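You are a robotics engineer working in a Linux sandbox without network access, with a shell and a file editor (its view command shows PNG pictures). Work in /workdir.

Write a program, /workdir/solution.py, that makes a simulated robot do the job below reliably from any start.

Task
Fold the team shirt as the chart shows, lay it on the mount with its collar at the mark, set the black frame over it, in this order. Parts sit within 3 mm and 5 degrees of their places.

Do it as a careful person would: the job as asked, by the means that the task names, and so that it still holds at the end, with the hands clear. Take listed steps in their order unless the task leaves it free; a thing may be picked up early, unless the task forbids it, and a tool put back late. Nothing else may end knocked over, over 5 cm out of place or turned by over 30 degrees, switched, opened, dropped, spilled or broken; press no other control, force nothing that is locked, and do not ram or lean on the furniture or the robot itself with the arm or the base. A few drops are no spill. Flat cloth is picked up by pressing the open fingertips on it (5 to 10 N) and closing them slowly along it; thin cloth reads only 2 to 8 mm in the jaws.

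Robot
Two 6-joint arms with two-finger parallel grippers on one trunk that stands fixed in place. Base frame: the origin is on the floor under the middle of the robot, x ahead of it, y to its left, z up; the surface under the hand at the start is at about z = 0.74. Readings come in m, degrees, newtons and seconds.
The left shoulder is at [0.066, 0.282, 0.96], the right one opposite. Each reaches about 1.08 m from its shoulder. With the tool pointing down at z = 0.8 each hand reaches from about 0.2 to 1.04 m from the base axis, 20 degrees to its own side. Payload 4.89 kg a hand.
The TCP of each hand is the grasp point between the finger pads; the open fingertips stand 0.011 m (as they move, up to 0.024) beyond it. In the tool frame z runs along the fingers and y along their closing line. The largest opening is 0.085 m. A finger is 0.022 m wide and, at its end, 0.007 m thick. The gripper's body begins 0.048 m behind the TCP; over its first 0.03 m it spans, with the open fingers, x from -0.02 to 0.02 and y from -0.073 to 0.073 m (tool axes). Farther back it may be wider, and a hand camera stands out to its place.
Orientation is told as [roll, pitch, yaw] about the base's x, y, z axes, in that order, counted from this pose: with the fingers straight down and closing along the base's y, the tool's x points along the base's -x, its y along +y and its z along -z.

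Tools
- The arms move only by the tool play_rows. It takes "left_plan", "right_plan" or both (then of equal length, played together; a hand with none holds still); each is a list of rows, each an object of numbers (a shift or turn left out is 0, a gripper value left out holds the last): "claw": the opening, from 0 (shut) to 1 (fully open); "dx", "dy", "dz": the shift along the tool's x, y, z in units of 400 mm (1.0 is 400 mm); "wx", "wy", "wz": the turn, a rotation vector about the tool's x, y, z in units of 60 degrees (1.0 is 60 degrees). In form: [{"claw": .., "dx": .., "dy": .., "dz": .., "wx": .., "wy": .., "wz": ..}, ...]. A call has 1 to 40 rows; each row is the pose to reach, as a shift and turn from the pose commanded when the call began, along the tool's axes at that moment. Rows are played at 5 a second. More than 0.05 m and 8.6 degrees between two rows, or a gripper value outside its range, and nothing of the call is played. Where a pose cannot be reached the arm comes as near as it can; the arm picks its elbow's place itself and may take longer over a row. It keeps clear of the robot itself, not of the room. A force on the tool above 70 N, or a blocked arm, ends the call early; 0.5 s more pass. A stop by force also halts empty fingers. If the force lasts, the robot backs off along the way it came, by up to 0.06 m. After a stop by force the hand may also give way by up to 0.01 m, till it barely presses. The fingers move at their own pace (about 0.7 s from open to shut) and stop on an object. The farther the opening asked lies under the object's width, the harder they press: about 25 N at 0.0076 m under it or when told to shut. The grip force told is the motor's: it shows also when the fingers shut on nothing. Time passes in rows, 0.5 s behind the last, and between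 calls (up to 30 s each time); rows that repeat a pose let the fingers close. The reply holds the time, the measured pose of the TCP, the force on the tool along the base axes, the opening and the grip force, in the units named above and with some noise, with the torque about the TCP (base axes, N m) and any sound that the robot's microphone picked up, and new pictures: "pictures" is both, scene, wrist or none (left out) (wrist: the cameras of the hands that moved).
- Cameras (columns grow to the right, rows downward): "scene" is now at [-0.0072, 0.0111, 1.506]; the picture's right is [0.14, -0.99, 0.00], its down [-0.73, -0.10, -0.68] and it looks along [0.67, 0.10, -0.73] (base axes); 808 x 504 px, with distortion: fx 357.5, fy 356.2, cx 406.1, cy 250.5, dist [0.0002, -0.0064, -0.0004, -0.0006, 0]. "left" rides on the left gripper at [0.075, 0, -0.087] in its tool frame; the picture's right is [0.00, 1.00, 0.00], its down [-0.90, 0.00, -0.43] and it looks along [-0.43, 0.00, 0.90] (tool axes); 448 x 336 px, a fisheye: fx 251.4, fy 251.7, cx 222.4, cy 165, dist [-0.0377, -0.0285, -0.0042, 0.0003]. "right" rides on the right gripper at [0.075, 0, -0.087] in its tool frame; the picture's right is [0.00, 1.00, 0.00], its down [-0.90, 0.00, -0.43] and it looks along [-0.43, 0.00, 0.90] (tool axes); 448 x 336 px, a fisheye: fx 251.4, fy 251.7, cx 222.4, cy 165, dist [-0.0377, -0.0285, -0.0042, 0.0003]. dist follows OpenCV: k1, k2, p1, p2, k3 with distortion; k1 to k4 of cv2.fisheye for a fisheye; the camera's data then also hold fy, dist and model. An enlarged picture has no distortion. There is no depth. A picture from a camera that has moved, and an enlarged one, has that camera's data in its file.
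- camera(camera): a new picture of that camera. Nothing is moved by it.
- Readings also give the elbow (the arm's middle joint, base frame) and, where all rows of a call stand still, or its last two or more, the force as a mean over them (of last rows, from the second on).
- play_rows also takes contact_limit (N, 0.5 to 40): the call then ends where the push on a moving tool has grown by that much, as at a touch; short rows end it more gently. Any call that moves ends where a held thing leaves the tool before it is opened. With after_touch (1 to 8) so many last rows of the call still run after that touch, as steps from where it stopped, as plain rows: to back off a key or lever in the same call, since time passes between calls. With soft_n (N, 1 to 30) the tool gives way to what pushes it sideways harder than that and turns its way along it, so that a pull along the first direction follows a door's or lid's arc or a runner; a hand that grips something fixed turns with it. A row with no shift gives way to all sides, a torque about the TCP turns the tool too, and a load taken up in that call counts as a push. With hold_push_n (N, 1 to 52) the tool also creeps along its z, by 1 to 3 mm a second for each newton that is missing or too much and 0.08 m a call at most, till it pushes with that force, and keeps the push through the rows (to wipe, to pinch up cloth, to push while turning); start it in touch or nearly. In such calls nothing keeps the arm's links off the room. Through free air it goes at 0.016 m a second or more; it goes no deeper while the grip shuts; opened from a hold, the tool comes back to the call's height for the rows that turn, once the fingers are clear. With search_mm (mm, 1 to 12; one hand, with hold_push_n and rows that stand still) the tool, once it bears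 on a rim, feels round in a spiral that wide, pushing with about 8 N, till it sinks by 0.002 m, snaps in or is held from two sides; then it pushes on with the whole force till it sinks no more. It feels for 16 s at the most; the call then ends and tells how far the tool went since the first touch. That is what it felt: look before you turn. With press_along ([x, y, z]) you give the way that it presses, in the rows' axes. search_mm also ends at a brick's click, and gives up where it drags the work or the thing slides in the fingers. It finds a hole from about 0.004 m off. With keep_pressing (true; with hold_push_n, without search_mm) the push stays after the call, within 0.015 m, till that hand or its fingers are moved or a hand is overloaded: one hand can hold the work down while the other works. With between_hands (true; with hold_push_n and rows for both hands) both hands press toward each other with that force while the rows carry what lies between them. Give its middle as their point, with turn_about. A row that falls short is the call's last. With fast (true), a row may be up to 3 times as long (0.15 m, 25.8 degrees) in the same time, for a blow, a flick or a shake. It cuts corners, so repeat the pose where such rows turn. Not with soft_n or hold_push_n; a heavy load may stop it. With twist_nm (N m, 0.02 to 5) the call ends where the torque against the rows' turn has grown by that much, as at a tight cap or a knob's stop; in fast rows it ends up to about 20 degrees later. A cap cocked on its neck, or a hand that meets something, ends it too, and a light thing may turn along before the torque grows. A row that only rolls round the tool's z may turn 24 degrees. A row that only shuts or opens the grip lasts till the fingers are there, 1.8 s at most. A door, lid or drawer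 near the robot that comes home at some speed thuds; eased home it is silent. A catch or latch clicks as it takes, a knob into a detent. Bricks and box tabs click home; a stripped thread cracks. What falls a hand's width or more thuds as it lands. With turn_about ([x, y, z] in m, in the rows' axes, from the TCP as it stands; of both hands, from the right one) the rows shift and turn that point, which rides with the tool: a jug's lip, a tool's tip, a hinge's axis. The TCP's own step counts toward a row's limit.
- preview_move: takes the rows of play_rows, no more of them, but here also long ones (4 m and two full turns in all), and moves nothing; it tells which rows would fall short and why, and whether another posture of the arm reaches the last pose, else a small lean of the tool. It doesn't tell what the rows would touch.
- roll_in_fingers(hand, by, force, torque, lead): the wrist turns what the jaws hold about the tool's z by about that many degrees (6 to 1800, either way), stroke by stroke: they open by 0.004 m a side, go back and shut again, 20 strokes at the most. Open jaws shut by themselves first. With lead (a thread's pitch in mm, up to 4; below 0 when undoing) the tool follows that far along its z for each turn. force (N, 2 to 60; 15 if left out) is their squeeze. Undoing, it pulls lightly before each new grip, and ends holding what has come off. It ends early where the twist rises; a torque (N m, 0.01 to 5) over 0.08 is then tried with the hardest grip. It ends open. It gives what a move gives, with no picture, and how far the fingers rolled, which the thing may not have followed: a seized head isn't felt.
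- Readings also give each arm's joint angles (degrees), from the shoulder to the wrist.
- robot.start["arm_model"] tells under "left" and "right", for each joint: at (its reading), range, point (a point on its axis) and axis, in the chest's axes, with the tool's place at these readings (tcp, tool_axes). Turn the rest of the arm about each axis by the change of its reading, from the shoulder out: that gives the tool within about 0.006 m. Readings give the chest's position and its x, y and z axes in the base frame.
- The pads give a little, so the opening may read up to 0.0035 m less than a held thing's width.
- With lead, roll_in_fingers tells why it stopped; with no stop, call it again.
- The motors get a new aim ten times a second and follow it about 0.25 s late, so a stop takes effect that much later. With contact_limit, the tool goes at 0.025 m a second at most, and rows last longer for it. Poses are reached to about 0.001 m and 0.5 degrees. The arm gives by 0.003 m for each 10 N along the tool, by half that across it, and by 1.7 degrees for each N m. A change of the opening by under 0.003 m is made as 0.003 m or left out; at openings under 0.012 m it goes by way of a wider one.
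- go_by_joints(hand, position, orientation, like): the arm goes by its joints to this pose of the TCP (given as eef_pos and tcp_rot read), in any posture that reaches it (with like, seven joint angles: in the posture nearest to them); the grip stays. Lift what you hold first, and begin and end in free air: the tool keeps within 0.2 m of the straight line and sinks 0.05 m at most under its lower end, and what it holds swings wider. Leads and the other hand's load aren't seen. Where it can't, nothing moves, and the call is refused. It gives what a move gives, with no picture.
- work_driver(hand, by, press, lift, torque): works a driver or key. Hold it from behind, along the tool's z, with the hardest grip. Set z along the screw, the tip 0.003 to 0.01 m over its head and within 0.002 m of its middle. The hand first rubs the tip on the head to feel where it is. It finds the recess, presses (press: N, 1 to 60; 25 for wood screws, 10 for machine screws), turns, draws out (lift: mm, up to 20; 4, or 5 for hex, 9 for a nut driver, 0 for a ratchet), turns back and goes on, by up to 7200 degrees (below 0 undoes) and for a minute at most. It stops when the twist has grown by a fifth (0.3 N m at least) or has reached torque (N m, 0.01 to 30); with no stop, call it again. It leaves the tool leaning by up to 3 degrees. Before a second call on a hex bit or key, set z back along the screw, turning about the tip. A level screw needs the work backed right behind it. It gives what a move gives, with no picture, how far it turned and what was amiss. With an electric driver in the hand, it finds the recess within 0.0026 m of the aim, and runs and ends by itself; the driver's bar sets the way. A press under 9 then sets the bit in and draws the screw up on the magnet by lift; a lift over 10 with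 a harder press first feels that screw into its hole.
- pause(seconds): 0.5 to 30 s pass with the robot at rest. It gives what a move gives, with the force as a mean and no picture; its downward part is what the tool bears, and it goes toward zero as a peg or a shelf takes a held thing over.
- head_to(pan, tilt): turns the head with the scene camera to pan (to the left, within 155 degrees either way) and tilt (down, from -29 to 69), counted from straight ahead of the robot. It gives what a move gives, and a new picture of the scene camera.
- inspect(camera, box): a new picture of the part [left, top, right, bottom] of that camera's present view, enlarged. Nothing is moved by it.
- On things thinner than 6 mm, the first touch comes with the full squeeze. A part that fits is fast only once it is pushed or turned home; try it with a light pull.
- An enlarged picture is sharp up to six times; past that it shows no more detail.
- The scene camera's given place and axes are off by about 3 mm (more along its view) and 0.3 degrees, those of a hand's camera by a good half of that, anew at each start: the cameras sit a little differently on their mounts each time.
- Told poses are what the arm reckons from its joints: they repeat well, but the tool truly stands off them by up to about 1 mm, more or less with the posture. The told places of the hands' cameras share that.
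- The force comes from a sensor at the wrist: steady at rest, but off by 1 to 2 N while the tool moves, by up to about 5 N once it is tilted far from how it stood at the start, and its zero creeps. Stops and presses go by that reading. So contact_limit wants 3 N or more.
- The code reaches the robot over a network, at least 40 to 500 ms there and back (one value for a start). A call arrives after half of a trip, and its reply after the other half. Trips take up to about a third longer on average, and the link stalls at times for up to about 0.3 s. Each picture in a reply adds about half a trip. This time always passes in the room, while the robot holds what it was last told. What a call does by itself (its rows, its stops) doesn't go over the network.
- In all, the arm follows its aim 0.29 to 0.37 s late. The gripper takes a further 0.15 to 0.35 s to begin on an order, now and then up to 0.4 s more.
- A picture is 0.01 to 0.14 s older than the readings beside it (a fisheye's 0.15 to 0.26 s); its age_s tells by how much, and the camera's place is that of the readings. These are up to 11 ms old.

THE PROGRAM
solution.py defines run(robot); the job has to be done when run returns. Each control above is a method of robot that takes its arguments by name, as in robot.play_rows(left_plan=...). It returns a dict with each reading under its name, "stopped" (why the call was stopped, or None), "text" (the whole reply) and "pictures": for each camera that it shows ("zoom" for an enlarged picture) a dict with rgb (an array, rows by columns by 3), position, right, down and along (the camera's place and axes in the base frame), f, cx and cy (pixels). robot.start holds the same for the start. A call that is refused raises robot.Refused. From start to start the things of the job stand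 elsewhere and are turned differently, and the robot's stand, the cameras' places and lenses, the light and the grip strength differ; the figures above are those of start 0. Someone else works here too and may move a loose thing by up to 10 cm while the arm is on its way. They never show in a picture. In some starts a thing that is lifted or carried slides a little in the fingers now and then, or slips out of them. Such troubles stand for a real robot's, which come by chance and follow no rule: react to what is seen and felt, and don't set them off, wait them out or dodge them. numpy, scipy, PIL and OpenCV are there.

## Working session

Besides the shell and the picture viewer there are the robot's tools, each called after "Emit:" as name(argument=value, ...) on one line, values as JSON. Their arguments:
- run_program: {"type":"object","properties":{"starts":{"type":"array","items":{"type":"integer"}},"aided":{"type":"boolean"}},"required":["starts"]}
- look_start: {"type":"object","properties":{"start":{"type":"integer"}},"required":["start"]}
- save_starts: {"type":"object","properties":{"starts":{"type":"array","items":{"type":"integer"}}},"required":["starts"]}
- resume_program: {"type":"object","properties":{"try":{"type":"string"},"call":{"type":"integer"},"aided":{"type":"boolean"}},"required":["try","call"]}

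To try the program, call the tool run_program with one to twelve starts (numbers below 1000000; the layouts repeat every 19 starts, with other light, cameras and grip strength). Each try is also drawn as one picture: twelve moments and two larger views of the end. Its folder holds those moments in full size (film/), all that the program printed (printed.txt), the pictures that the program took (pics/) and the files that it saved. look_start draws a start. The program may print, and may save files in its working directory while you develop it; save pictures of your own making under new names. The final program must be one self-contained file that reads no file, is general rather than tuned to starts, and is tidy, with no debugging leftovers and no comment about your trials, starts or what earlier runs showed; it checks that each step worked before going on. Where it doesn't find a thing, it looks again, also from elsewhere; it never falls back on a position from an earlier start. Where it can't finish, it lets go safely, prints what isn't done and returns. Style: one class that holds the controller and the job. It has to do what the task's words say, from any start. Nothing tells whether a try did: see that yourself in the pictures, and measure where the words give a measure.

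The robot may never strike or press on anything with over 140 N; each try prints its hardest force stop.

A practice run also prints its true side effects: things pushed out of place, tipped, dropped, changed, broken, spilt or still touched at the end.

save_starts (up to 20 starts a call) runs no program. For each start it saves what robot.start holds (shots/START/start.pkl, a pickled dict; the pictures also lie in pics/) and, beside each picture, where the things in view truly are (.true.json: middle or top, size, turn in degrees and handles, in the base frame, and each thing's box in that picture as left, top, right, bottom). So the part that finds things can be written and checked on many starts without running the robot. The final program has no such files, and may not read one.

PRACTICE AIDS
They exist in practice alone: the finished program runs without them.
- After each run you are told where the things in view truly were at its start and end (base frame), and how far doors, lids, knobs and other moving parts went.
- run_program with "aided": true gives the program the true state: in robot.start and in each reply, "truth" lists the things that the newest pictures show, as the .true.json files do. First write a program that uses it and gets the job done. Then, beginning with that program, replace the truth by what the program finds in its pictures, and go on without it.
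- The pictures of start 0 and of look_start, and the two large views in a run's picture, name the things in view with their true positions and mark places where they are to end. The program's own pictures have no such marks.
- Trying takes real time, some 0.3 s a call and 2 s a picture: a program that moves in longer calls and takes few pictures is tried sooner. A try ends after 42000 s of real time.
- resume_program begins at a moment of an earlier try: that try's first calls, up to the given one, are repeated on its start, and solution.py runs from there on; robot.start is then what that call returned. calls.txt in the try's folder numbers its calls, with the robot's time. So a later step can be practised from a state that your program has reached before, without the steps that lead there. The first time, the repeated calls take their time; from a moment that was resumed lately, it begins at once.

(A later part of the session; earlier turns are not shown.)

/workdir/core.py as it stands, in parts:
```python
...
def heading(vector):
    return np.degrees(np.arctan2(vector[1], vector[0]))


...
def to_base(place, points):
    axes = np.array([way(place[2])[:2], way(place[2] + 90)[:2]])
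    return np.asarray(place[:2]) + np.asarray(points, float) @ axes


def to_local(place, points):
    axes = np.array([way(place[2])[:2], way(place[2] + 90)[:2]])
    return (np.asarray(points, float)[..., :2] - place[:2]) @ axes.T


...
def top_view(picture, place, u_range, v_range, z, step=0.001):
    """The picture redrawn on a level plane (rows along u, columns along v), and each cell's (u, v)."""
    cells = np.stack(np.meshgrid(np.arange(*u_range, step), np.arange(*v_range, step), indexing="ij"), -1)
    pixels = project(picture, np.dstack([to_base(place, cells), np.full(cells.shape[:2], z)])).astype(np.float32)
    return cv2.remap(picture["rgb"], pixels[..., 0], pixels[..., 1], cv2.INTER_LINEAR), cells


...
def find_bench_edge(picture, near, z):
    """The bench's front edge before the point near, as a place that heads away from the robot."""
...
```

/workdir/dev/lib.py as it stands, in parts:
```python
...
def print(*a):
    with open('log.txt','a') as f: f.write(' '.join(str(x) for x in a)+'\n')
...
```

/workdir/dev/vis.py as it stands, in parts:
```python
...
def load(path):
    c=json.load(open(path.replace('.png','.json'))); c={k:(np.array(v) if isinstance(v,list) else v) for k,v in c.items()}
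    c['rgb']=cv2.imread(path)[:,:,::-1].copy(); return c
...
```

```bash
cd /workdir && cat dev/lib.py dev/e3.py dev/vis.py dev/mont.py dev/t_shirt.py
```

```text
import numpy as np, cv2, os, time, pickle
def print(*a):
    with open('log.txt','a') as f: f.write(' '.join(str(x) for x in a)+'\n')
from scipy.spatial.transform import Rotation as Rot, Slerp
R0=np.diag([-1.,1,-1])
HANDS=('left','right')
def rpy(r=0,p=0,y=0): return Rot.from_euler('xyz',[r,p,y],degrees=True).as_matrix()@R0
def to_rpy(R): return Rot.from_matrix(R@R0).as_euler('xyz',degrees=True)
def A(*a): return np.array(a,float)
class Bot:
    def __init__(s,robot):
        s.r=robot; s.last=dict(robot.start); s.t0=time.time(); s.n=0
        s.claw={h:min(1,s.last[h+'_gripper_width']/0.085) for h in HANDS} if 'left_gripper_width' in s.last else {}
    def take(s,rep,tag=''):
        s.last.update(rep)
        if 'scene' in rep.get('pictures',{}): s.cam=rep['pictures']['scene']
        if 'left_eef_pos' in rep and tag is not None:
            print(f"[{tag}] t={rep['t']} wall={time.time()-s.t0:.0f} stop={str(rep['stopped'])[:40]}",*[f"| {h[0]} {rep[h+'_eef_pos']} r{rep[h+'_tcp_rot']} F{rep[h+'_contact_force']} w{rep[h+'_gripper_width']} g{rep[h+'_grasp_force']}" for h in HANDS])
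        return rep
    def pos(s,h): return np.array(s.last[h+'_eef_pos'],float)
    def rot(s,h): return rpy(*s.last[h+'_tcp_rot'])
    def rows(s,h,poses):
        p0,Rr=s.pos(h),s.rot(h); out=[]
        for p,R,c in poses:
            d=Rr.T@(p-p0)/0.4; w=np.degrees(Rot.from_matrix(Rr.T@R).as_rotvec())/60
            row=dict(dx=d[0],dy=d[1],dz=d[2],wx=w[0],wy=w[1],wz=w[2])
            if c is not None: row['claw']=c
            out.append({k:float(v) for k,v in row.items()})
        return out
    def dense(s,ways,step=0.04,turn=7.5):
        """ways: hand -> list of (p,R,claw)"""
        cur={h:(s.pos(h),s.rot(h)) for h in ways}; out={h:[] for h in ways}
        for i in range(len(next(iter(ways.values())))):
            n=1
            for h in ways:
                p,R,c=ways[h][i]
                if R is None: R=cur[h][1]
                n=max(n,int(np.ceil(np.linalg.norm(p-cur[h][0])/step-1e-6)),int(np.ceil(np.degrees(Rot.from_matrix(cur[h][1].T@R).magnitude())/turn-1e-6)))
            for h in ways:
                p,R,c=ways[h][i]
                if R is None: R=cur[h][1]
                rv=Rot.from_matrix(cur[h][1].T@R).as_rotvec()
                for k in range(1,n+1):
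                    out[h].append((cur[h][0]+(p-cur[h][0])*k/n,cur[h][1]@Rot.from_rotvec(rv*k/n).as_matrix(),c))
                cur[h]=(np.array(p,float),R)
        return out
    def move(s,ways,step=0.04,turn=7.5,tag='',pics=None,**kw):
        d=s.dense(ways,step,turn); n=len(next(iter(d.values())))
        for i in range(0,n,40):
            args={h+'_plan':s.rows(h,d[h][i:i+40]) for h in d}
            if pics and i+40>=n: args['pictures']=pics
            rep=s.take(s.r.play_rows(**args,**kw),tag)
            if rep['stopped']: break
            short=max(np.linalg.norm(s.pos(h)-d[h][min(n,i+40)-1][0]) for h in d)
            if short>0.01: print('SHORT',round(short,3),[k for k in rep if len(k)>25]); break
        return rep
    def still(s,claws,tag='',**kw):
        args={h+'_plan':[{'claw':float(c)} for c in cl] for h,cl in claws.items()}
        return s.take(s.r.play_rows(**args,**kw),tag)
    def zoom(s,pts,margin=0.05,cam='scene'):
        p=s.cam
        s.cam=p
        d=np.array(pts)-p['position']; z=d@p['along']
        u=p['cx']+p['f']*(d@p['right'])/z; v=p['cy']+p['f']*(d@p['down'])/z
        m=margin*p['f']/z.mean()
        box=[int(max(0,u.min()-m)),int(max(0,v.min()-m)),int(min(807,u.max()+m)),int(min(503,v.max()+m))]
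        return s.take(s.r.inspect(camera=cam,box=box))
def thing(rep,name):
    for t in rep['truth']:
        if name in t['name']: return t
TZ=0.74
def variant(): return int(os.getcwd().split('start')[-1])//19
def tcp_for(tip,R,ext=0.0235):
    """TCP so that the lowest fingertip edge is at tip"""
    x=R[:,0]; 
    off=R[:,2]*ext-(np.sign(x[2])*0.011*x if abs(x[2])>0.1 else 0)
    return np.array(tip)-off
def shirt_frame(rep):
    sh=thing(rep,'team shirt')
    c=np.array(sh['own_corners']); hem=(c[0]+c[1])/2; neck=np.array(sh['neck'])
    U=neck-hem; U[2]=0; U/=np.linalg.norm(U); V=A(-U[1],U[0],0); yaw=np.degrees(np.arctan2(U[1],U[0]))
    return (lambda u,v,z: A(*(hem+u*U+v*V)[:2],TZ+z)),yaw
def pinch(b,tg,op,force=7,n=3,pics=None):
    """tg: hand -> (point on table, R)"""
    c=op/0.085
    b.move({h:[(tcp_for(p+A(0,0,.07),R),R,c),(tcp_for(p+A(0,0,.012),R),R,c)] for h,(p,R) in tg.items()},tag='above')
    R=next(iter(tg.values()))[1]; pa=[float(x) for x in R.T@A(0,0,-1)]
    b.still({h:[c]*6 for h in tg},hold_push_n=force,press_along=pa,tag='press',**({'pictures':pics} if pics else {}))
    b.still({h:np.linspace(c,0,n+1)[1:].tolist() for h in tg},hold_push_n=force,press_along=pa,tag='close',**({'pictures':pics} if pics else {}))

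def stretch(h,p,R):
    sg=1 if h=='left' else -1
    W=np.array(p)-0.242*R[:,2]-A(0.06,sg*0.42,0.96); D=np.hypot(W[0],W[1])
    phi=np.arctan2(W[1],W[0])+sg*np.arcsin(0.134/D); r=A(np.cos(phi),np.sin(phi),0); l=A(-r[1],r[0],0)
    n=np.cross(R[:,2],l); n/=np.linalg.norm(n)
    E=W-0.1*n
    return np.hypot(E@r,E[2])
def lean(h,tip,R,axis,lim=0.79):
    """least tilt about axis that reaches tip"""
    for t in range(0,62,2):
        for s_ in (1,-1):
            Q=Rot.from_rotvec(np.radians(t*s_)*np.array(axis)).as_matrix()@R
            if stretch(h,tcp_for(tip,Q),Q)<lim: return Q
    print('no reach',h,tip); return R
def press(b,tg,c,force):
    b.move({h:[(tcp_for(p+A(0,0,.08),R),R,c),(tcp_for(p+A(0,0,.012 if c<.6 else 0.002),R),R,c)] for h,(p,R) in tg.items()},tag='above')
    R=next(iter(tg.values()))[1]; pa=[float(x) for x in R.T@A(0,0,-1)]
    b.still({h:[c]*6 for h in tg},hold_push_n=force,press_along=pa,tag='press')
def pinch1(b,tg,op,n=2,force=7):
    c=op/0.085
    b.move({h:[(tcp_for(p+A(0,0,.08),R),R,c),(tcp_for(p+A(0,0,.010),R),R,c)] for h,(p,R) in tg.items()},tag='above')
    pas={h:np.round(R.T@A(0,0,-1),2) for h,(p,R) in tg.items()}
    groups=[list(tg)] if all(np.allclose(v,next(iter(pas.values())),atol=.1) for v in pas.values()) else [[h] for h in tg]
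    for g in groups:
        b.still({h:[c]*5+np.linspace(c,0,n+1)[1:].tolist() for h in g},hold_push_n=force,press_along=[float(x) for x in pas[g[0]]],tag='pinch')
def park(b):
    b.move({h:[(b.pos(h)+A(-.02,0,.1),None,None),(A(.5,(1 if h=='left' else -1)*.40,1.05),rpy(0,0,0),None)] for h in HANDS},tag='park',step=.048,turn=8.4)
sg={'left':1,'right':-1}
def run(robot):
    b=Bot(robot); k=variant()
    P,yaw=shirt_frame(robot.start)
    b.take(robot.head_to(pan=0,tilt=45))
    box=[P(-.03,.25,0),P(-.03,-.25,0),P(.45,.25,0),P(.45,-.25,0)]
    Ru={h:rpy(0,0,yaw-sg[h]*90) for h in HANDS}; Rv=rpy(0,0,yaw); Y=A(0,1,0)
    def go(d,**kw): return b.move({h:[(tcp_for(p,R),R,None) for p,R in w] for h,w in d.items()},**kw)
    def done(): park(b); print(thing(b.zoom(box),'team shirt'))
    if k==0:
        press(b,{'right':(P(.23,0,0),rpy(0,0,-80))},1,6); p=b.pos('right')
        for a in (-35,10,100):
            b.move({'right':[(p,rpy(0,0,a),None)]},turn=5,hold_push_n=5); b.zoom(box)
        return done()
    if k==1:
        C=P(.23,0,0)
        def pt(h,a): return C+sg[h]*.17*A(-np.sin(np.radians(a)),np.cos(np.radians(a)),0)
        press(b,{h:(pt(h,-40),rpy(0,0,50 if h=='right' else 50)) for h in HANDS},1,6); z={h:b.pos(h)[2] for h in HANDS}
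        for a0 in (-40,0):
            b.move({h:[(A(*pt(h,a)[:2],z[h]),rpy(0,0,90+a),None) for a in range(a0+5,a0+41,5)] for h in HANDS},hold_push_n=5); b.zoom(box)
        return done()
    if k==2:
        press(b,{h:(P(.1,sg[h]*.11,0),Rv) for h in HANDS},1,6); p={h:b.pos(h) for h in HANDS}
        for d in ((.06,0,0),(-.08,0,0),(-.08,.04,0),(0,0,0)):
            b.move({h:[(p[h]+A(*d),None,None)] for h in HANDS},step=.015,hold_push_n=5); b.zoom(box)
        return done()
    if k==3:
        m=thing(robot.start,'shirt mount'); c=np.array(m['centre']); c[2]=TZ; R=rpy(0,0,0); h='right'
        for d in ((0,0),(0,.125),(0,.17)):
            q=c+A(*d,0)
            go({h:[(q+A(0,0,.04),R)]}); b.still({h:[0,0]}); b.move({h:[(tcp_for(q-A(0,0,.005),R),R,0)]},contact_limit=3,step=.01,tag='touch'); b.take(robot.pause(seconds=.5)); go({h:[(q+A(0,0,.04),R)]})
        go({h:[(q+A(0,0,.003),R)]}); go({h:[(c+A(0,.10,.003),R)]},contact_limit=25,step=.01,tag='push'); go({h:[(q+A(0,0,.003),R),(q+A(0,0,.1),R)]},pics='both')
        print(thing(b.last,'shirt mount')); return
    if k in (4,5):   # sideways flip
        uf,vf=(.385,.175) if k==4 else (.325,.238)
        Rf=rpy(0,0,yaw-55) if k==4 else rpy(0,0,yaw+32)
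        pinch1(b,{'left':(P(uf-(.005 if k==4 else 0),vf,0),Rf),'right':(P(.025,.155,0),Rv)},.028,n=1 if k==5 else 2)
        dv=vf-.155
        def way(path):
            L=[(P(uf+du,v+s*dv*np.cos(a),z+dv*np.sin(a)),lean('left',P(uf+du,v+dv*np.cos(a),z+dv*np.sin(a)),Rv,Y)) for du,v,z,a,s in path]
            return {'left':L,'right':[(P(.025+du,v,z),Rv) for du,v,z,a,s in path]}
        go(way([(0,.14,.08,.8,1),(-.05,.05,.25,1.57,1),(-.1,.05,.42,1.57,1)]),pics='both')
        go(way([(-.1,.25,.42,1.57,1),(-.05,.2,.36,1.57,1),(-.03,.02,.18,2.2,1),(-.03,-.13,.03,3,1),(-.03,-.14,.012,3.1,1)]),pics='both')
        b.zoom(box); b.still({h:[.3] for h in HANDS}); return done()
    if k in (6,7):   # shoulder flip
        u,v=(.386,.17) if k==6 else (.372,.195)
        pinch1(b,{h:(P(u,sg[h]*v,0),Ru[h]) for h in HANDS},.028,n=1 if k==7 else 2)
        def way(path): return {h:[(P(a,sg[h]*v,z),lean(h,P(a,sg[h]*v,z),Ru[h],Y)) for a,z in path] for h in HANDS}
        go(way([(u-.03,.08),(.2,.28),(.25,u+.04)]),pics='both')
        go(way([(.42,u+.04),(.42,u+.02),(.38,u-.05),(.2,.18),(.05,.04),(.035,.012)]))
        b.zoom(box); b.still({h:[.3] for h in HANDS}); return done()
    v=.145
    pinch1(b,{h:(P(.011,sg[h]*v,0),Ru[h]) for h in HANDS},.028,n=1 if k%2 else 2)
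    def way(path): return {h:[(P(a,sg[h]*v,z),lean(h,P(a,sg[h]*v,z),Ru[h],Y,.80)) for a,z in path] for h in HANDS}
    if k==8: go(way([(.03,.08),(.2,.32),(.2,.48),(-.1,.48),(-.1,.2),(.15,.06),(.41,.03),(.42,.012)]))
    if k==9: go(way([(.02,.04),(-.24,.06),(-.26,.2),(-.24,.25),(-.1,.2),(.1,.08),(.41,.03),(.42,.012)]))
    if k==10: go(way([(.02,.04),(-.2,.06),(-.2,.2),(0,.3),(.2,.38),(.3,.4),(.2,.44),(-.08,.46),(-.02,.42),(.41,.03),(.42,.012)]))
    if k==11: go(way([(.02,.04),(-.27,.1),(-.25,.35),(-.15,.44),(-.05,.42),(.41,.03),(.42,.012)]))
    b.still({h:[.3] for h in HANDS}); done()
    hz={8:.004,9:.003,10:.005,11:.0035}[k]
    for ux in (.09,.13):
        go({h:[(P(ux,sg[h]*.10,.06),Ru[h])] for h in HANDS}); b.still({h:[.25] for h in HANDS})
        go({h:[(P(ux,sg[h]*.10,hz),Ru[h]),(P(ux+.04,sg[h]*.28,hz),Ru[h]),(P(ux+.04,sg[h]*.28,.12),Ru[h])] for h in HANDS},step=.015,tag='wipe')
        b.zoom(box)
    done()
import numpy as np, cv2, json
def load(path):
    c=json.load(open(path.replace('.png','.json'))); c={k:(np.array(v) if isinstance(v,list) else v) for k,v in c.items()}
    c['rgb']=cv2.imread(path)[:,:,::-1].copy(); return c
def project(c,X):
    d=np.asarray(X,float)-c['position']; z=d@c['along']; x=d@c['right']/z; y=d@c['down']/z
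    m=c.get('model'); r2=x*x+y*y
    if m=='fisheye':
        k=c['dist']; r=np.sqrt(r2)+1e-12; t=np.arctan(r); t2=t*t
        s=t*(1+t2*(k[0]+t2*(k[1]+t2*(k[2]+t2*k[3]))))/r; x,y=x*s,y*s
    elif m=='radial':
        k1,k2,p1,p2,k3=c['dist']; s=1+r2*(k1+r2*(k2+r2*k3))
        x,y=x*s+2*p1*x*y+p2*(r2+2*x*x),y*s+p1*(r2+2*y*y)+2*p2*x*y
    u=c['cx']+c['f']*x; v=c['cy']+c.get('fy',c['f'])*y
    return np.stack([np.where(z>0.01,u,-1e4),np.where(z>0.01,v,-1e4)],-1)
def ortho(c,o,yaw,ur,vr,z,res=0.001):
    """up = +u, left = +v"""
    U=np.array([np.cos(np.radians(yaw)),np.sin(np.radians(yaw)),0]); V=np.array([-U[1],U[0],0])
    u=np.arange(ur[1],ur[0],-res); v=np.arange(vr[1],vr[0],-res)
    X=np.array([o[0],o[1],z])+u[:,None,None]*U+v[None,:,None]*V
    m=project(c,X).astype(np.float32)
    return cv2.remap(c['rgb'],m[...,0],m[...,1],cv2.INTER_LINEAR)
def grid(im,ur,vr,res=0.001,step=0.05):
    im=im.copy()
    for u in np.arange(np.ceil(ur[0]/step)*step,ur[1],step):
        y=int(round((ur[1]-u)/res)); cv2.line(im,(0,y),(im.shape[1],y),(0,255,255),1); cv2.putText(im,f'{u:.2f}',(0,y-2),0,.35,(0,0,255))
    for v in np.arange(np.ceil(vr[0]/step)*step,vr[1],step):
        x=int(round((vr[1]-v)/res)); cv2.line(im,(x,0),(x,im.shape[0]),(0,255,255),1); cv2.putText(im,f'{v:.2f}',(x+2,10),0,.35,(0,0,255))
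    return im
import sys,cv2,glob,os,numpy as np
# mont.py cols w RUN:START:kind:index[:l,t,r,b] ...   -> /tmp/m.png
out='/tmp/m.png'
if os.path.exists(out): os.remove(out)
cols=int(sys.argv[1]); w=int(sys.argv[2]); ims=[]
for f in sys.argv[3:]:
    crop=None; lab=f
    if ':' in f:
        p=f.split(':'); d=glob.glob(f'/workdir/runs/{int(p[0]):03d}_*{"start"}{p[1]}')[0]
        fs=sorted(glob.glob(f'{d}/pics/*_{p[2]}.png')) or sorted(glob.glob(f'{d}/*{p[2]}*.png')) or sorted(glob.glob(f'{d}/*{p[2]}*.jpg'))
        try: f=fs[int(p[3])]
        except IndexError: print('missing',f); ims.append(np.zeros((10,w,3),np.uint8)); continue
        lab=p[1]+' '+os.path.basename(f)[:-4]
        if len(p)>4: crop=[int(x) for x in p[4].split(',')]
    im=cv2.imread(f)
    if crop: im=im[crop[1]:crop[3],crop[0]:crop[2]]
    im=cv2.resize(im,(w,int(im.shape[0]*w/im.shape[1])),interpolation=cv2.INTER_AREA if w<im.shape[1] else cv2.INTER_CUBIC)
    cv2.putText(im,lab[-40:],(3,13),0,0.45,(0,255,255),1); ims.append(im)
rows=[]
for i in range(0,len(ims),cols):
    r=ims[i:i+cols]; h=max(x.shape[0] for x in r)
    r=[np.pad(x,((0,h-x.shape[0]),(0,0),(0,0))) for x in r]+[np.zeros((h,w,3),np.uint8)]*(cols-len(r))
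    rows.append(np.hstack(r))
cv2.imwrite(out,np.vstack(rows))
import sys,pickle,json,time; sys.path.insert(0,'.')
from core import *
for i in range(19):
    s=pickle.load(open(f'shots/{i}/start.pkl','rb')); t=json.load(open(f'shots/{i}/pics/000_scene.true.json'))['things'][0]
    c=np.array(t['own_corners']); hem=(c[0]+c[1])/2; yaw=heading(np.array(t['neck'])-hem)
    t0=time.time(); p=s['pictures']['scene']; o,a=cloth_outline(p,.743); pl,q=fit_shirt(o,range(0,360,45))
    e=find_bench_edge(p,to_base(pl,(.22,0)),.74)
    print(i,np.round((pl[:2]-hem[:2])*1000),round(wrap(pl[2]-yaw),1),round(q,2),round(a,3),'edge',None if e is None else (np.round(e,3),np.round(to_local(e,pl),3)[0],round(yaw,1)),round(time.time()-t0,2))
```

View /workdir/start0/pics/000_scene.png

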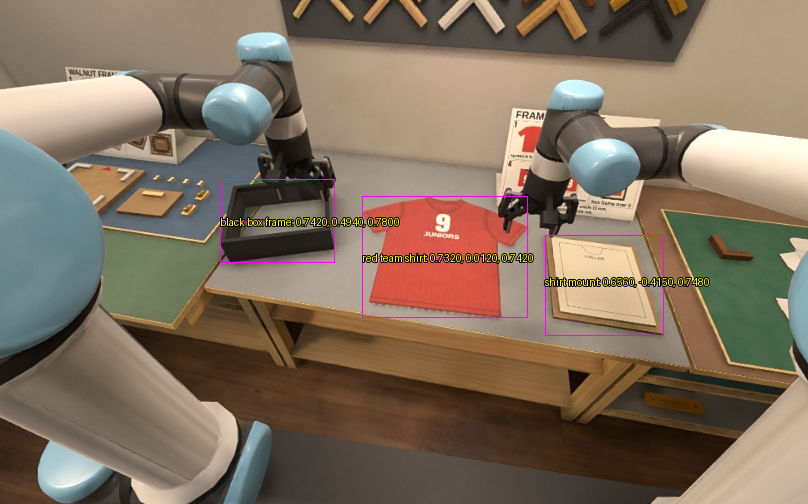

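```bash
cd /workdir && ls runs/002_start1/pics runs/003_start0/pics runs/006_start171/pics runs/006_start171; cat shots/0/pics/000_scene.true.json; python3 dev/mont.py 3 520 6:171:zoom:0 6:209:zoom:0 6:152:zoom:0 6:190:zoom:0 3:0:zoom:0 3:0:zoom:1
```

```text
runs/002_start1/pics:
000_left.json
000_left.png
000_right.json
000_right.png
000_scene.json
000_scene.png

runs/003_start0/pics:
000_left.json
000_left.png
000_right.json
000_right.png
000_scene.json
000_scene.png
003_scene.json
003_scene.png
004_zoom.json
004_zoom.png
005_zoom.json
005_zoom.png
006_zoom.json
006_zoom.png
007_zoom.json
007_zoom.png
008_zoom.json
008_zoom.png
009_zoom.json
009_zoom.png
010_scene.json
010_scene.png
011_zoom.json
011_zoom.png
012_scene.json
012_scene.png
013_zoom.json
013_zoom.png

runs/006_start171:
calls.txt
film
film.png
log.txt
pics
printed.txt
solution.py

runs/006_start171/pics:
000_left.json
000_left.png
000_right.json
000_right.png
000_scene.json
000_scene.png
001_scene.json
001_scene.png
{"time_s": 0.0, "things": [{"name": "red team shirt", "centre": [0.732, 0.012, 0.742], "corners": [[0.847, -0.24, 0.743], [0.845, 0.265, 0.743], [0.499, 0.178, 0.742], [0.5, -0.155, 0.742]], "top_z": 0.748, "own_corners": [[0.499, 0.178, 0.742], [0.5, -0.155, 0.742], [0.847, -0.24, 0.743], [0.845, 0.265, 0.743]], "lies_open": 1.0, "neck": [0.934, 0.013, 0.742], "box": [362, 196, 527, 317]}, {"name": "black box frame", "centre": [0.742, 0.494, 0.78], "size": [0.252, 0.292, 0.08], "yaw": -162.0, "tilt": 0, "foot_top_z": [0.74, 0.82], "box": [220, 179, 334, 262]}, {"name": "shirt mount", "centre": [0.656, -0.415, 0.748], "size": [0.252, 0.292, 0.016], "yaw": -93.0, "tilt": 0, "foot_top_z": [0.74, 0.756], "box": [545, 235, 663, 335]}]}missing 6:171:zoom:0
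missing 6:209:zoom:0
missing 6:152:zoom:0
missing 6:190:zoom:0
```

View /tmp/m.png

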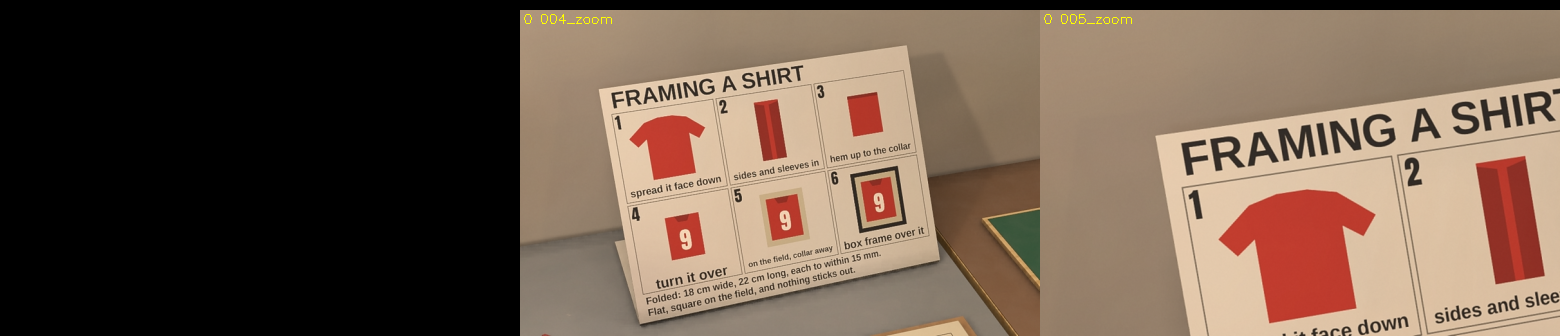

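```bash
cd /workdir && ls runs/006_start171/film; cat runs/006_start171/log.txt | cut -c1-260; python3 dev/mont.py 2 780 runs/006_start171/film/$(ls runs/006_start171/film | tail -1) runs/006_start209/film/$(ls runs/006_start209/film | tail -1)
```

```text
00_0s.png
01_0s.png
02_1s.png
03_1s.png
04_8s.png
05_8s.png
06_16s.png
07_16s.png
08_22s.png
09_22s.png
10_22s.png
11_22s.png
[] t=1.3 wall=2 stop=None | l [0.5103, 0.2324, 1.0291] r[0.0, 0.0, 0.0] F[0.0, 0.1, 0.0] w0.0851 g0.2 | r [0.703, -0.2656, 1.0123] r[0.0, 0.0, 0.0] F[-0.2, 0.0, 0.0] w0.0851 g0.1
[above] t=5.5 wall=8 stop=None | l [0.5094, 0.1562, 0.7733] r[0.1, 0.1, -89.5] F[-0.2, -0.2, 0.3] w0.0276 g0.0 | r [0.5109, -0.1333, 0.7736] r[0.2, -0.1, 90.0] F[-0.5, 0.0, 0.0] w0.0281 g0.0
[pinch] t=8.3 wall=55 stop=None | l [0.511, 0.1558, 0.7659] r[0.4, 0.1, -90.0] F[1.2, 0.6, 7.5] w0.0023 g23.3 | r [0.5126, -0.1328, 0.766] r[-0.3, -0.2, 90.0] F[1.7, 0.6, 7.3] w0.0028 g23.6
[] t=15.8 wall=220 stop=None | l [0.9173, 0.1597, 0.7701] r[-0.4, 0.0, -89.6] F[0.1, -1.4, -0.2] w0.0023 g24.2 | r [0.9177, -0.1312, 0.7708] r[0.3, 0.3, 90.5] F[-0.2, 0.1, 0.2] w0.0028 g23.9
[] t=17.6 wall=263 stop=None | l [0.9175, 0.1597, 0.7703] r[-0.4, 0.0, -89.6] F[0.6, -0.4, -0.1] w0.0253 g0.0 | r [0.9177, -0.1314, 0.7706] r[0.3, 0.3, 90.5] F[0.3, 0.1, -0.9] w0.0255 g0.1
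[park] t=21.7 wall=285 stop=None | l [0.4998, 0.4006, 1.0488] r[0.0, 0.0, 0.0] F[0.8, -0.1, -0.1] w0.0253 g0.0 | r [0.4995, -0.3994, 1.0487] r[0.0, 0.0, 0.1] F[0.0, 0.8, 0.1] w0.0255 g0.0
```

View /workdir/runs/006_start171/film.png

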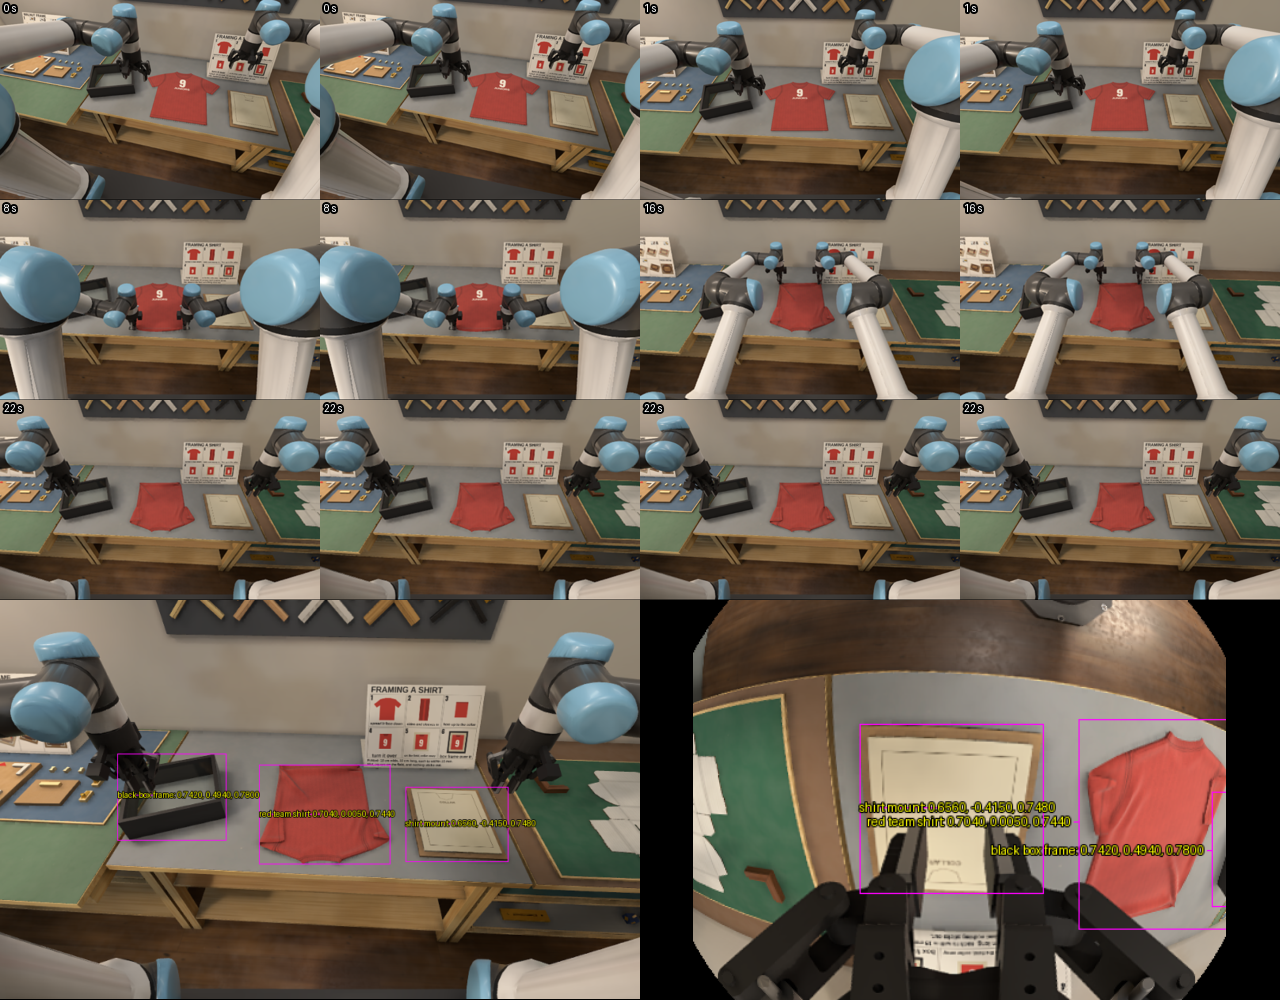

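```bash
cd /workdir && cat > dev/t_lay.py <<'E'
import sys,pickle,json; sys.path.insert(0,'.')
from core import *
for i in range(19):
    s=pickle.load(open(f'shots/{i}/start.pkl','rb')); T={}
    for cam in ('left','right','scene'):
        for t in json.load(open(f'shots/{i}/pics/000_{cam}.true.json'))['things']: T[t['name']]=t
    t=T['red team shirt']; c=np.array(t['own_corners']); hem=(c[0]+c[1])/2; yaw=heading(np.array(t['neck'])-hem)
    e=find_bench_edge(s['pictures']['scene'],to_base((*hem[:2],yaw),(.22,0)),.74)
    def box(n):
        if n not in T: return None
        f=T[n]; return to_local(e,to_base((*f['centre'][:2],f['yaw']),np.array([[1,1],[1,-1],[-1,-1],[-1,1]])*np.array(f['size'][:2])/2))
    F=box('black box frame'); M=box('shirt mount')
    print(i,'edge',np.round(e,3),'shirtyaw',round(yaw,1),'frame v>',None if F is None else (round(F[:,1].min(),3),np.round(F.mean(0),2),T['black box frame']['yaw']),'mount v<',None if M is None else (round(M[:,1].max(),3),np.round(M.mean(0),2),T['shirt mount']['yaw'],T['shirt mount']['size']), [k for k in T if k not in('red team shirt','black box frame','shirt mount')])
E
python3 dev/t_lay.py; python3 - <<'E'
import pickle
s=pickle.load(open('/workdir/shots/0/start.pkl','rb')); print(s['arm_model']['left']); print([k for k in s]); print({k:v for k,v in s['pictures']['left'].items() if k!='rgb'})
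E
python3 dev/mont.py 3 448 shots/0/pics/000_left.png shots/5/pics/000_right.png shots/11/pics/000_right.png
```

```text
0 edge [ 0.463  0.012 -2.811] shirtyaw 0.2 frame v> (np.float64(0.314), array([0.26, 0.49]), -162.0) mount v< (np.float64(-0.291), array([ 0.21, -0.42]), -93.0, [0.252, 0.292, 0.016]) []
1 edge [ 0.508 -0.073 -5.179] shirtyaw -2.6 frame v> (np.float64(0.331), array([0.22, 0.51]), -169.0) mount v< (np.float64(-0.279), array([ 0.22, -0.41]), -95.0, [0.252, 0.292, 0.016]) []
2 edge [ 0.498 -0.051 -0.252] shirtyaw 3.1 frame v> (np.float64(0.289), array([0.2 , 0.43]), 94.0) mount v< (np.float64(-0.303), array([ 0.22, -0.43]), -90.0, [0.252, 0.292, 0.016]) ['shirt chart']
3 edge [ 0.443  0.017 -3.395] shirtyaw -0.6 frame v> (np.float64(0.302), array([0.23, 0.44]), 83.0) mount v< (np.float64(-0.287), array([ 0.21, -0.41]), -94.0, [0.252, 0.292, 0.016]) []
4 edge [0.484 0.112 6.591] shirtyaw 9.7 frame v> (np.float64(0.271), array([0.19, 0.41]), -80.0) mount v< (np.float64(-0.332), array([ 0.21, -0.46]), -83.0, [0.252, 0.292, 0.016]) []
5 edge [0.491 0.082 0.891] shirtyaw 4.0 frame v> (np.float64(0.282), array([0.25, 0.47]), -51.0) mount v< (np.float64(-0.307), array([ 0.22, -0.43]), -89.0, [0.252, 0.292, 0.016]) []
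6 edge [0.449 0.046 2.462] shirtyaw 5.5 frame v> (np.float64(0.306), array([0.29, 0.45]), 3.0) mount v< (np.float64(-0.314), array([ 0.22, -0.44]), -88.0, [0.252, 0.292, 0.016]) []
7 edge [0.45  0.109 6.398] shirtyaw 9.7 frame v> (np.float64(0.254), array([0.21, 0.44]), -118.0) mount v< (np.float64(-0.332), array([ 0.22, -0.46]), -83.0, [0.252, 0.292, 0.016]) []
8 edge [0.484 0.128 5.385] shirtyaw 8.5 frame v> (np.float64(0.287), array([0.28, 0.41]), 95.0) mount v< (np.float64(-0.327), array([ 0.21, -0.45]), -84.0, [0.252, 0.292, 0.016]) []
9 edge [ 0.485  0.018 -3.526] shirtyaw -0.5 frame v> (np.float64(0.294), array([0.21, 0.49]), 34.0) mount v< (np.float64(-0.287), array([ 0.22, -0.41]), -93.0, [0.252, 0.292, 0.016]) ['shirt chart']
10 edge [0.457 0.078 6.505] shirtyaw 7.0 frame v> (np.float64(0.251), array([0.24, 0.39]), -89.0) mount v< (np.float64(-0.327), array([ 0.22, -0.45]), -83.0, [0.252, 0.292, 0.016]) []
11 edge [ 0.561 -0.197 -5.643] shirtyaw -2.7 frame v> (np.float64(0.318), array([0.22, 0.48]), 164.0) mount v< None []
12 edge [ 0.567 -0.033  2.716] shirtyaw 6.4 frame v> (np.float64(0.307), array([0.28, 0.5 ]), -50.0) mount v< (np.float64(-0.279), array([ 0.22, -0.41]), -87.0, [0.252, 0.292, 0.016]) []
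13 edge [ 0.425 -0.1    2.159] shirtyaw 4.9 frame v> (np.float64(0.277), array([0.25, 0.47]), 154.0) mount v< (np.float64(-0.313), array([ 0.21, -0.44]), -88.0, [0.252, 0.292, 0.016]) []
14 edge [0.507 0.058 6.286] shirtyaw 9.3 frame v> (np.float64(0.254), array([0.27, 0.44]), 163.0) mount v< (np.float64(-0.331), array([ 0.21, -0.46]), -84.0, [0.252, 0.292, 0.016]) []
15 edge [0.56  0.132 6.481] shirtyaw 9.7 frame v> (np.float64(0.284), array([0.19, 0.46]), -160.0) mount v< None []
16 edge [ 0.476 -0.005 -2.399] shirtyaw 1.0 frame v> (np.float64(0.282), array([0.23, 0.47]), 29.0) mount v< (np.float64(-0.292), array([ 0.22, -0.42]), -92.0, [0.252, 0.292, 0.016]) ['shirt chart']
17 edge [ 0.47  -0.05  -5.823] shirtyaw -3.2 frame v> (np.float64(0.385), array([0.25, 0.55]), 101.0) mount v< (np.float64(-0.243), array([ 0.22, -0.37]), -96.0, [0.252, 0.292, 0.016]) []
18 edge [ 0.511 -0.091  2.131] shirtyaw 1.3 frame v> (np.float64(0.303), array([0.17, 0.48]), -14.0) mount v< (np.float64(-0.29), array([ 0.21, -0.42]), -88.0, [0.252, 0.292, 0.016]) []
{'at': [-2.7, 1.79, 0.0, 105.07, 106.86, 89.99, -2.65], 'range': [[-170.0, 170.0], [-95.0, 112.0], [0.0, 0.0], [2.0, 164.0], [-66.0, 273.0], [-170.0, 170.0], [-175.0, 175.0]], 'point': [[0.06, 0.42, 0.0], [0.0665, 0.2822, 0.0], [0.0665, 0.2822, 0.0], [0.0736, 0.4136, 0.4248], [0.4484, 0.4313, 0.3111], [0.4543, 0.3044, 0.3111], [0.5542, 0.3091, 0.2111]], 'axis': [[0.0, 0.0, -1.0], [-0.0471, 0.9989, 0.0], [0.0, 0.0, 0.0], [-0.0471, 0.9989, 0.0], [0.0471, -0.9989, 0.0], [0.9989, 0.0471, 0.0], [0.0, 0.0002, 1.0]], 'slides': [False, False, False, False, False, False, False], 'tcp': [0.5542, 0.3091, 0.0691], 'tool_axes': [[-1.0, -0.0009, 0.0], [-0.0009, 1.0, -0.0002], [0.0, -0.0002, -1.0]]}
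['stopped', 'text', 't', 'left_eef_pos', 'left_tcp_rot', 'left_contact_force', 'left_torque', 'left_gripper_width', 'left_grasp_force', 'left_joint angles', 'left_elbow', 'right_eef_pos', 'right_tcp_rot', 'right_contact_force', 'right_torque', 'right_gripper_width', 'right_grasp_force', 'right_joint angles', 'right_elbow', 'chest position', 'chest axes', 'head pan, tilt', 'pictures', 'arm_model']
{'position': array([0.479 , 0.3104, 1.1157]), 'right': array([-2.3e-03,  1.0e+00,  5.0e-04]), 'down': array([0.9027, 0.0019, 0.4304]), 'along': array([ 0.4304,  0.0015, -0.9027]), 'f': 251.4, 'cx': 222.4, 'cy': 165.0, 'fy': 251.7, 'dist': array([-0.0377, -0.0285, -0.0042,  0.0003]), 'model': 'fisheye', 'age_s': 0.23}
```

View /tmp/m.png

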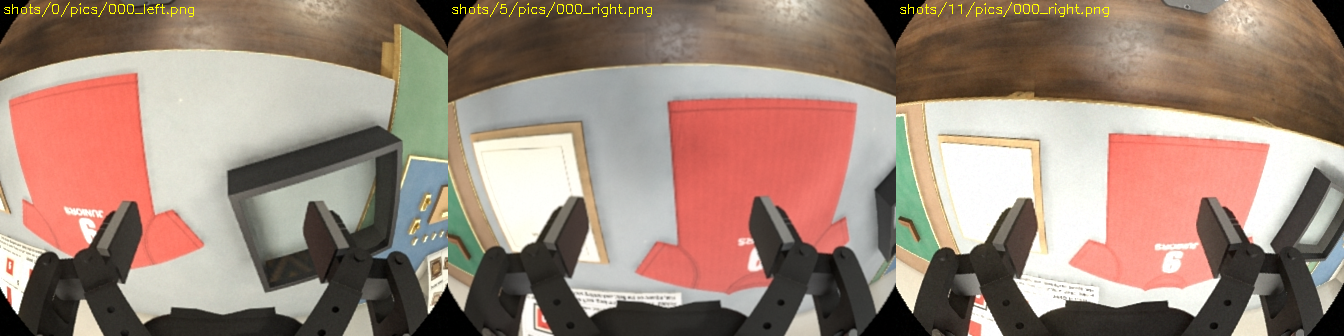

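```bash
cd /workdir && python3 - <<'E'
import sys,pickle,json; sys.path.insert(0,'.')
from core import *
ims=[]
for i in range(19):
    s=pickle.load(open(f'shots/{i}/start.pkl','rb')); T={}
    for cam in ('left','right','scene'):
        for t in json.load(open(f'shots/{i}/pics/000_{cam}.true.json'))['things']: T[t['name']]=t
    t=T['red team shirt']; c=np.array(t['own_corners']); hem=(c[0]+c[1])/2; yaw=heading(np.array(t['neck'])-hem)
    e=find_bench_edge(s['pictures']['scene'],to_base((*hem[:2],yaw),(.22,0)),.74)
    if 'shirt chart' in T: print(i,T['shirt chart'],to_local(e,T['shirt chart']['centre']))
    if i in (0,4,7,11,12,15,17,18):
        v,_=top_view(s['pictures']['scene'],e,(-.05,.7),(-.75,.75),.74,.002); v=v.copy()
        cv2.rectangle(v,(int((.75-.1675)/.002),int(.05/.002)),(int((.75+.1675)/.002),int(.48/.002)),(0,255,0),1)
        v=v[::-1,::-1,::-1].copy(); cv2.putText(v,str(i),(5,20),0,.7,(0,255,255),2); ims.append(v)
cv2.imwrite('/tmp/m.png',np.vstack([np.hstack(ims[i:i+2]) for i in range(0,8,2)]))
E
```

```text
2 {'name': 'shirt chart', 'centre': [1.04, -0.422, 0.873], 'size': [0.42, 0.193, 0.265], 'yaw': -90.0, 'tilt': 0, 'foot_top_z': [0.74, 1.005], 'box': [465, 116, 599, 209]} [ 0.5438571  -0.36900935]
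9 {'name': 'shirt chart', 'centre': [1.035, -0.359, 0.873], 'size': [0.42, 0.193, 0.265], 'yaw': -91.0, 'tilt': 0, 'foot_top_z': [0.74, 1.005], 'box': [530, 76, 726, 214]} [ 0.57215229 -0.34218294]
16 {'name': 'shirt chart', 'centre': [1.026, -0.397, 0.873], 'size': [0.42, 0.193, 0.265], 'yaw': -91.0, 'tilt': 0, 'foot_top_z': [0.74, 1.005], 'box': [528, 99, 715, 226]} [ 0.56622489 -0.36892065]
```

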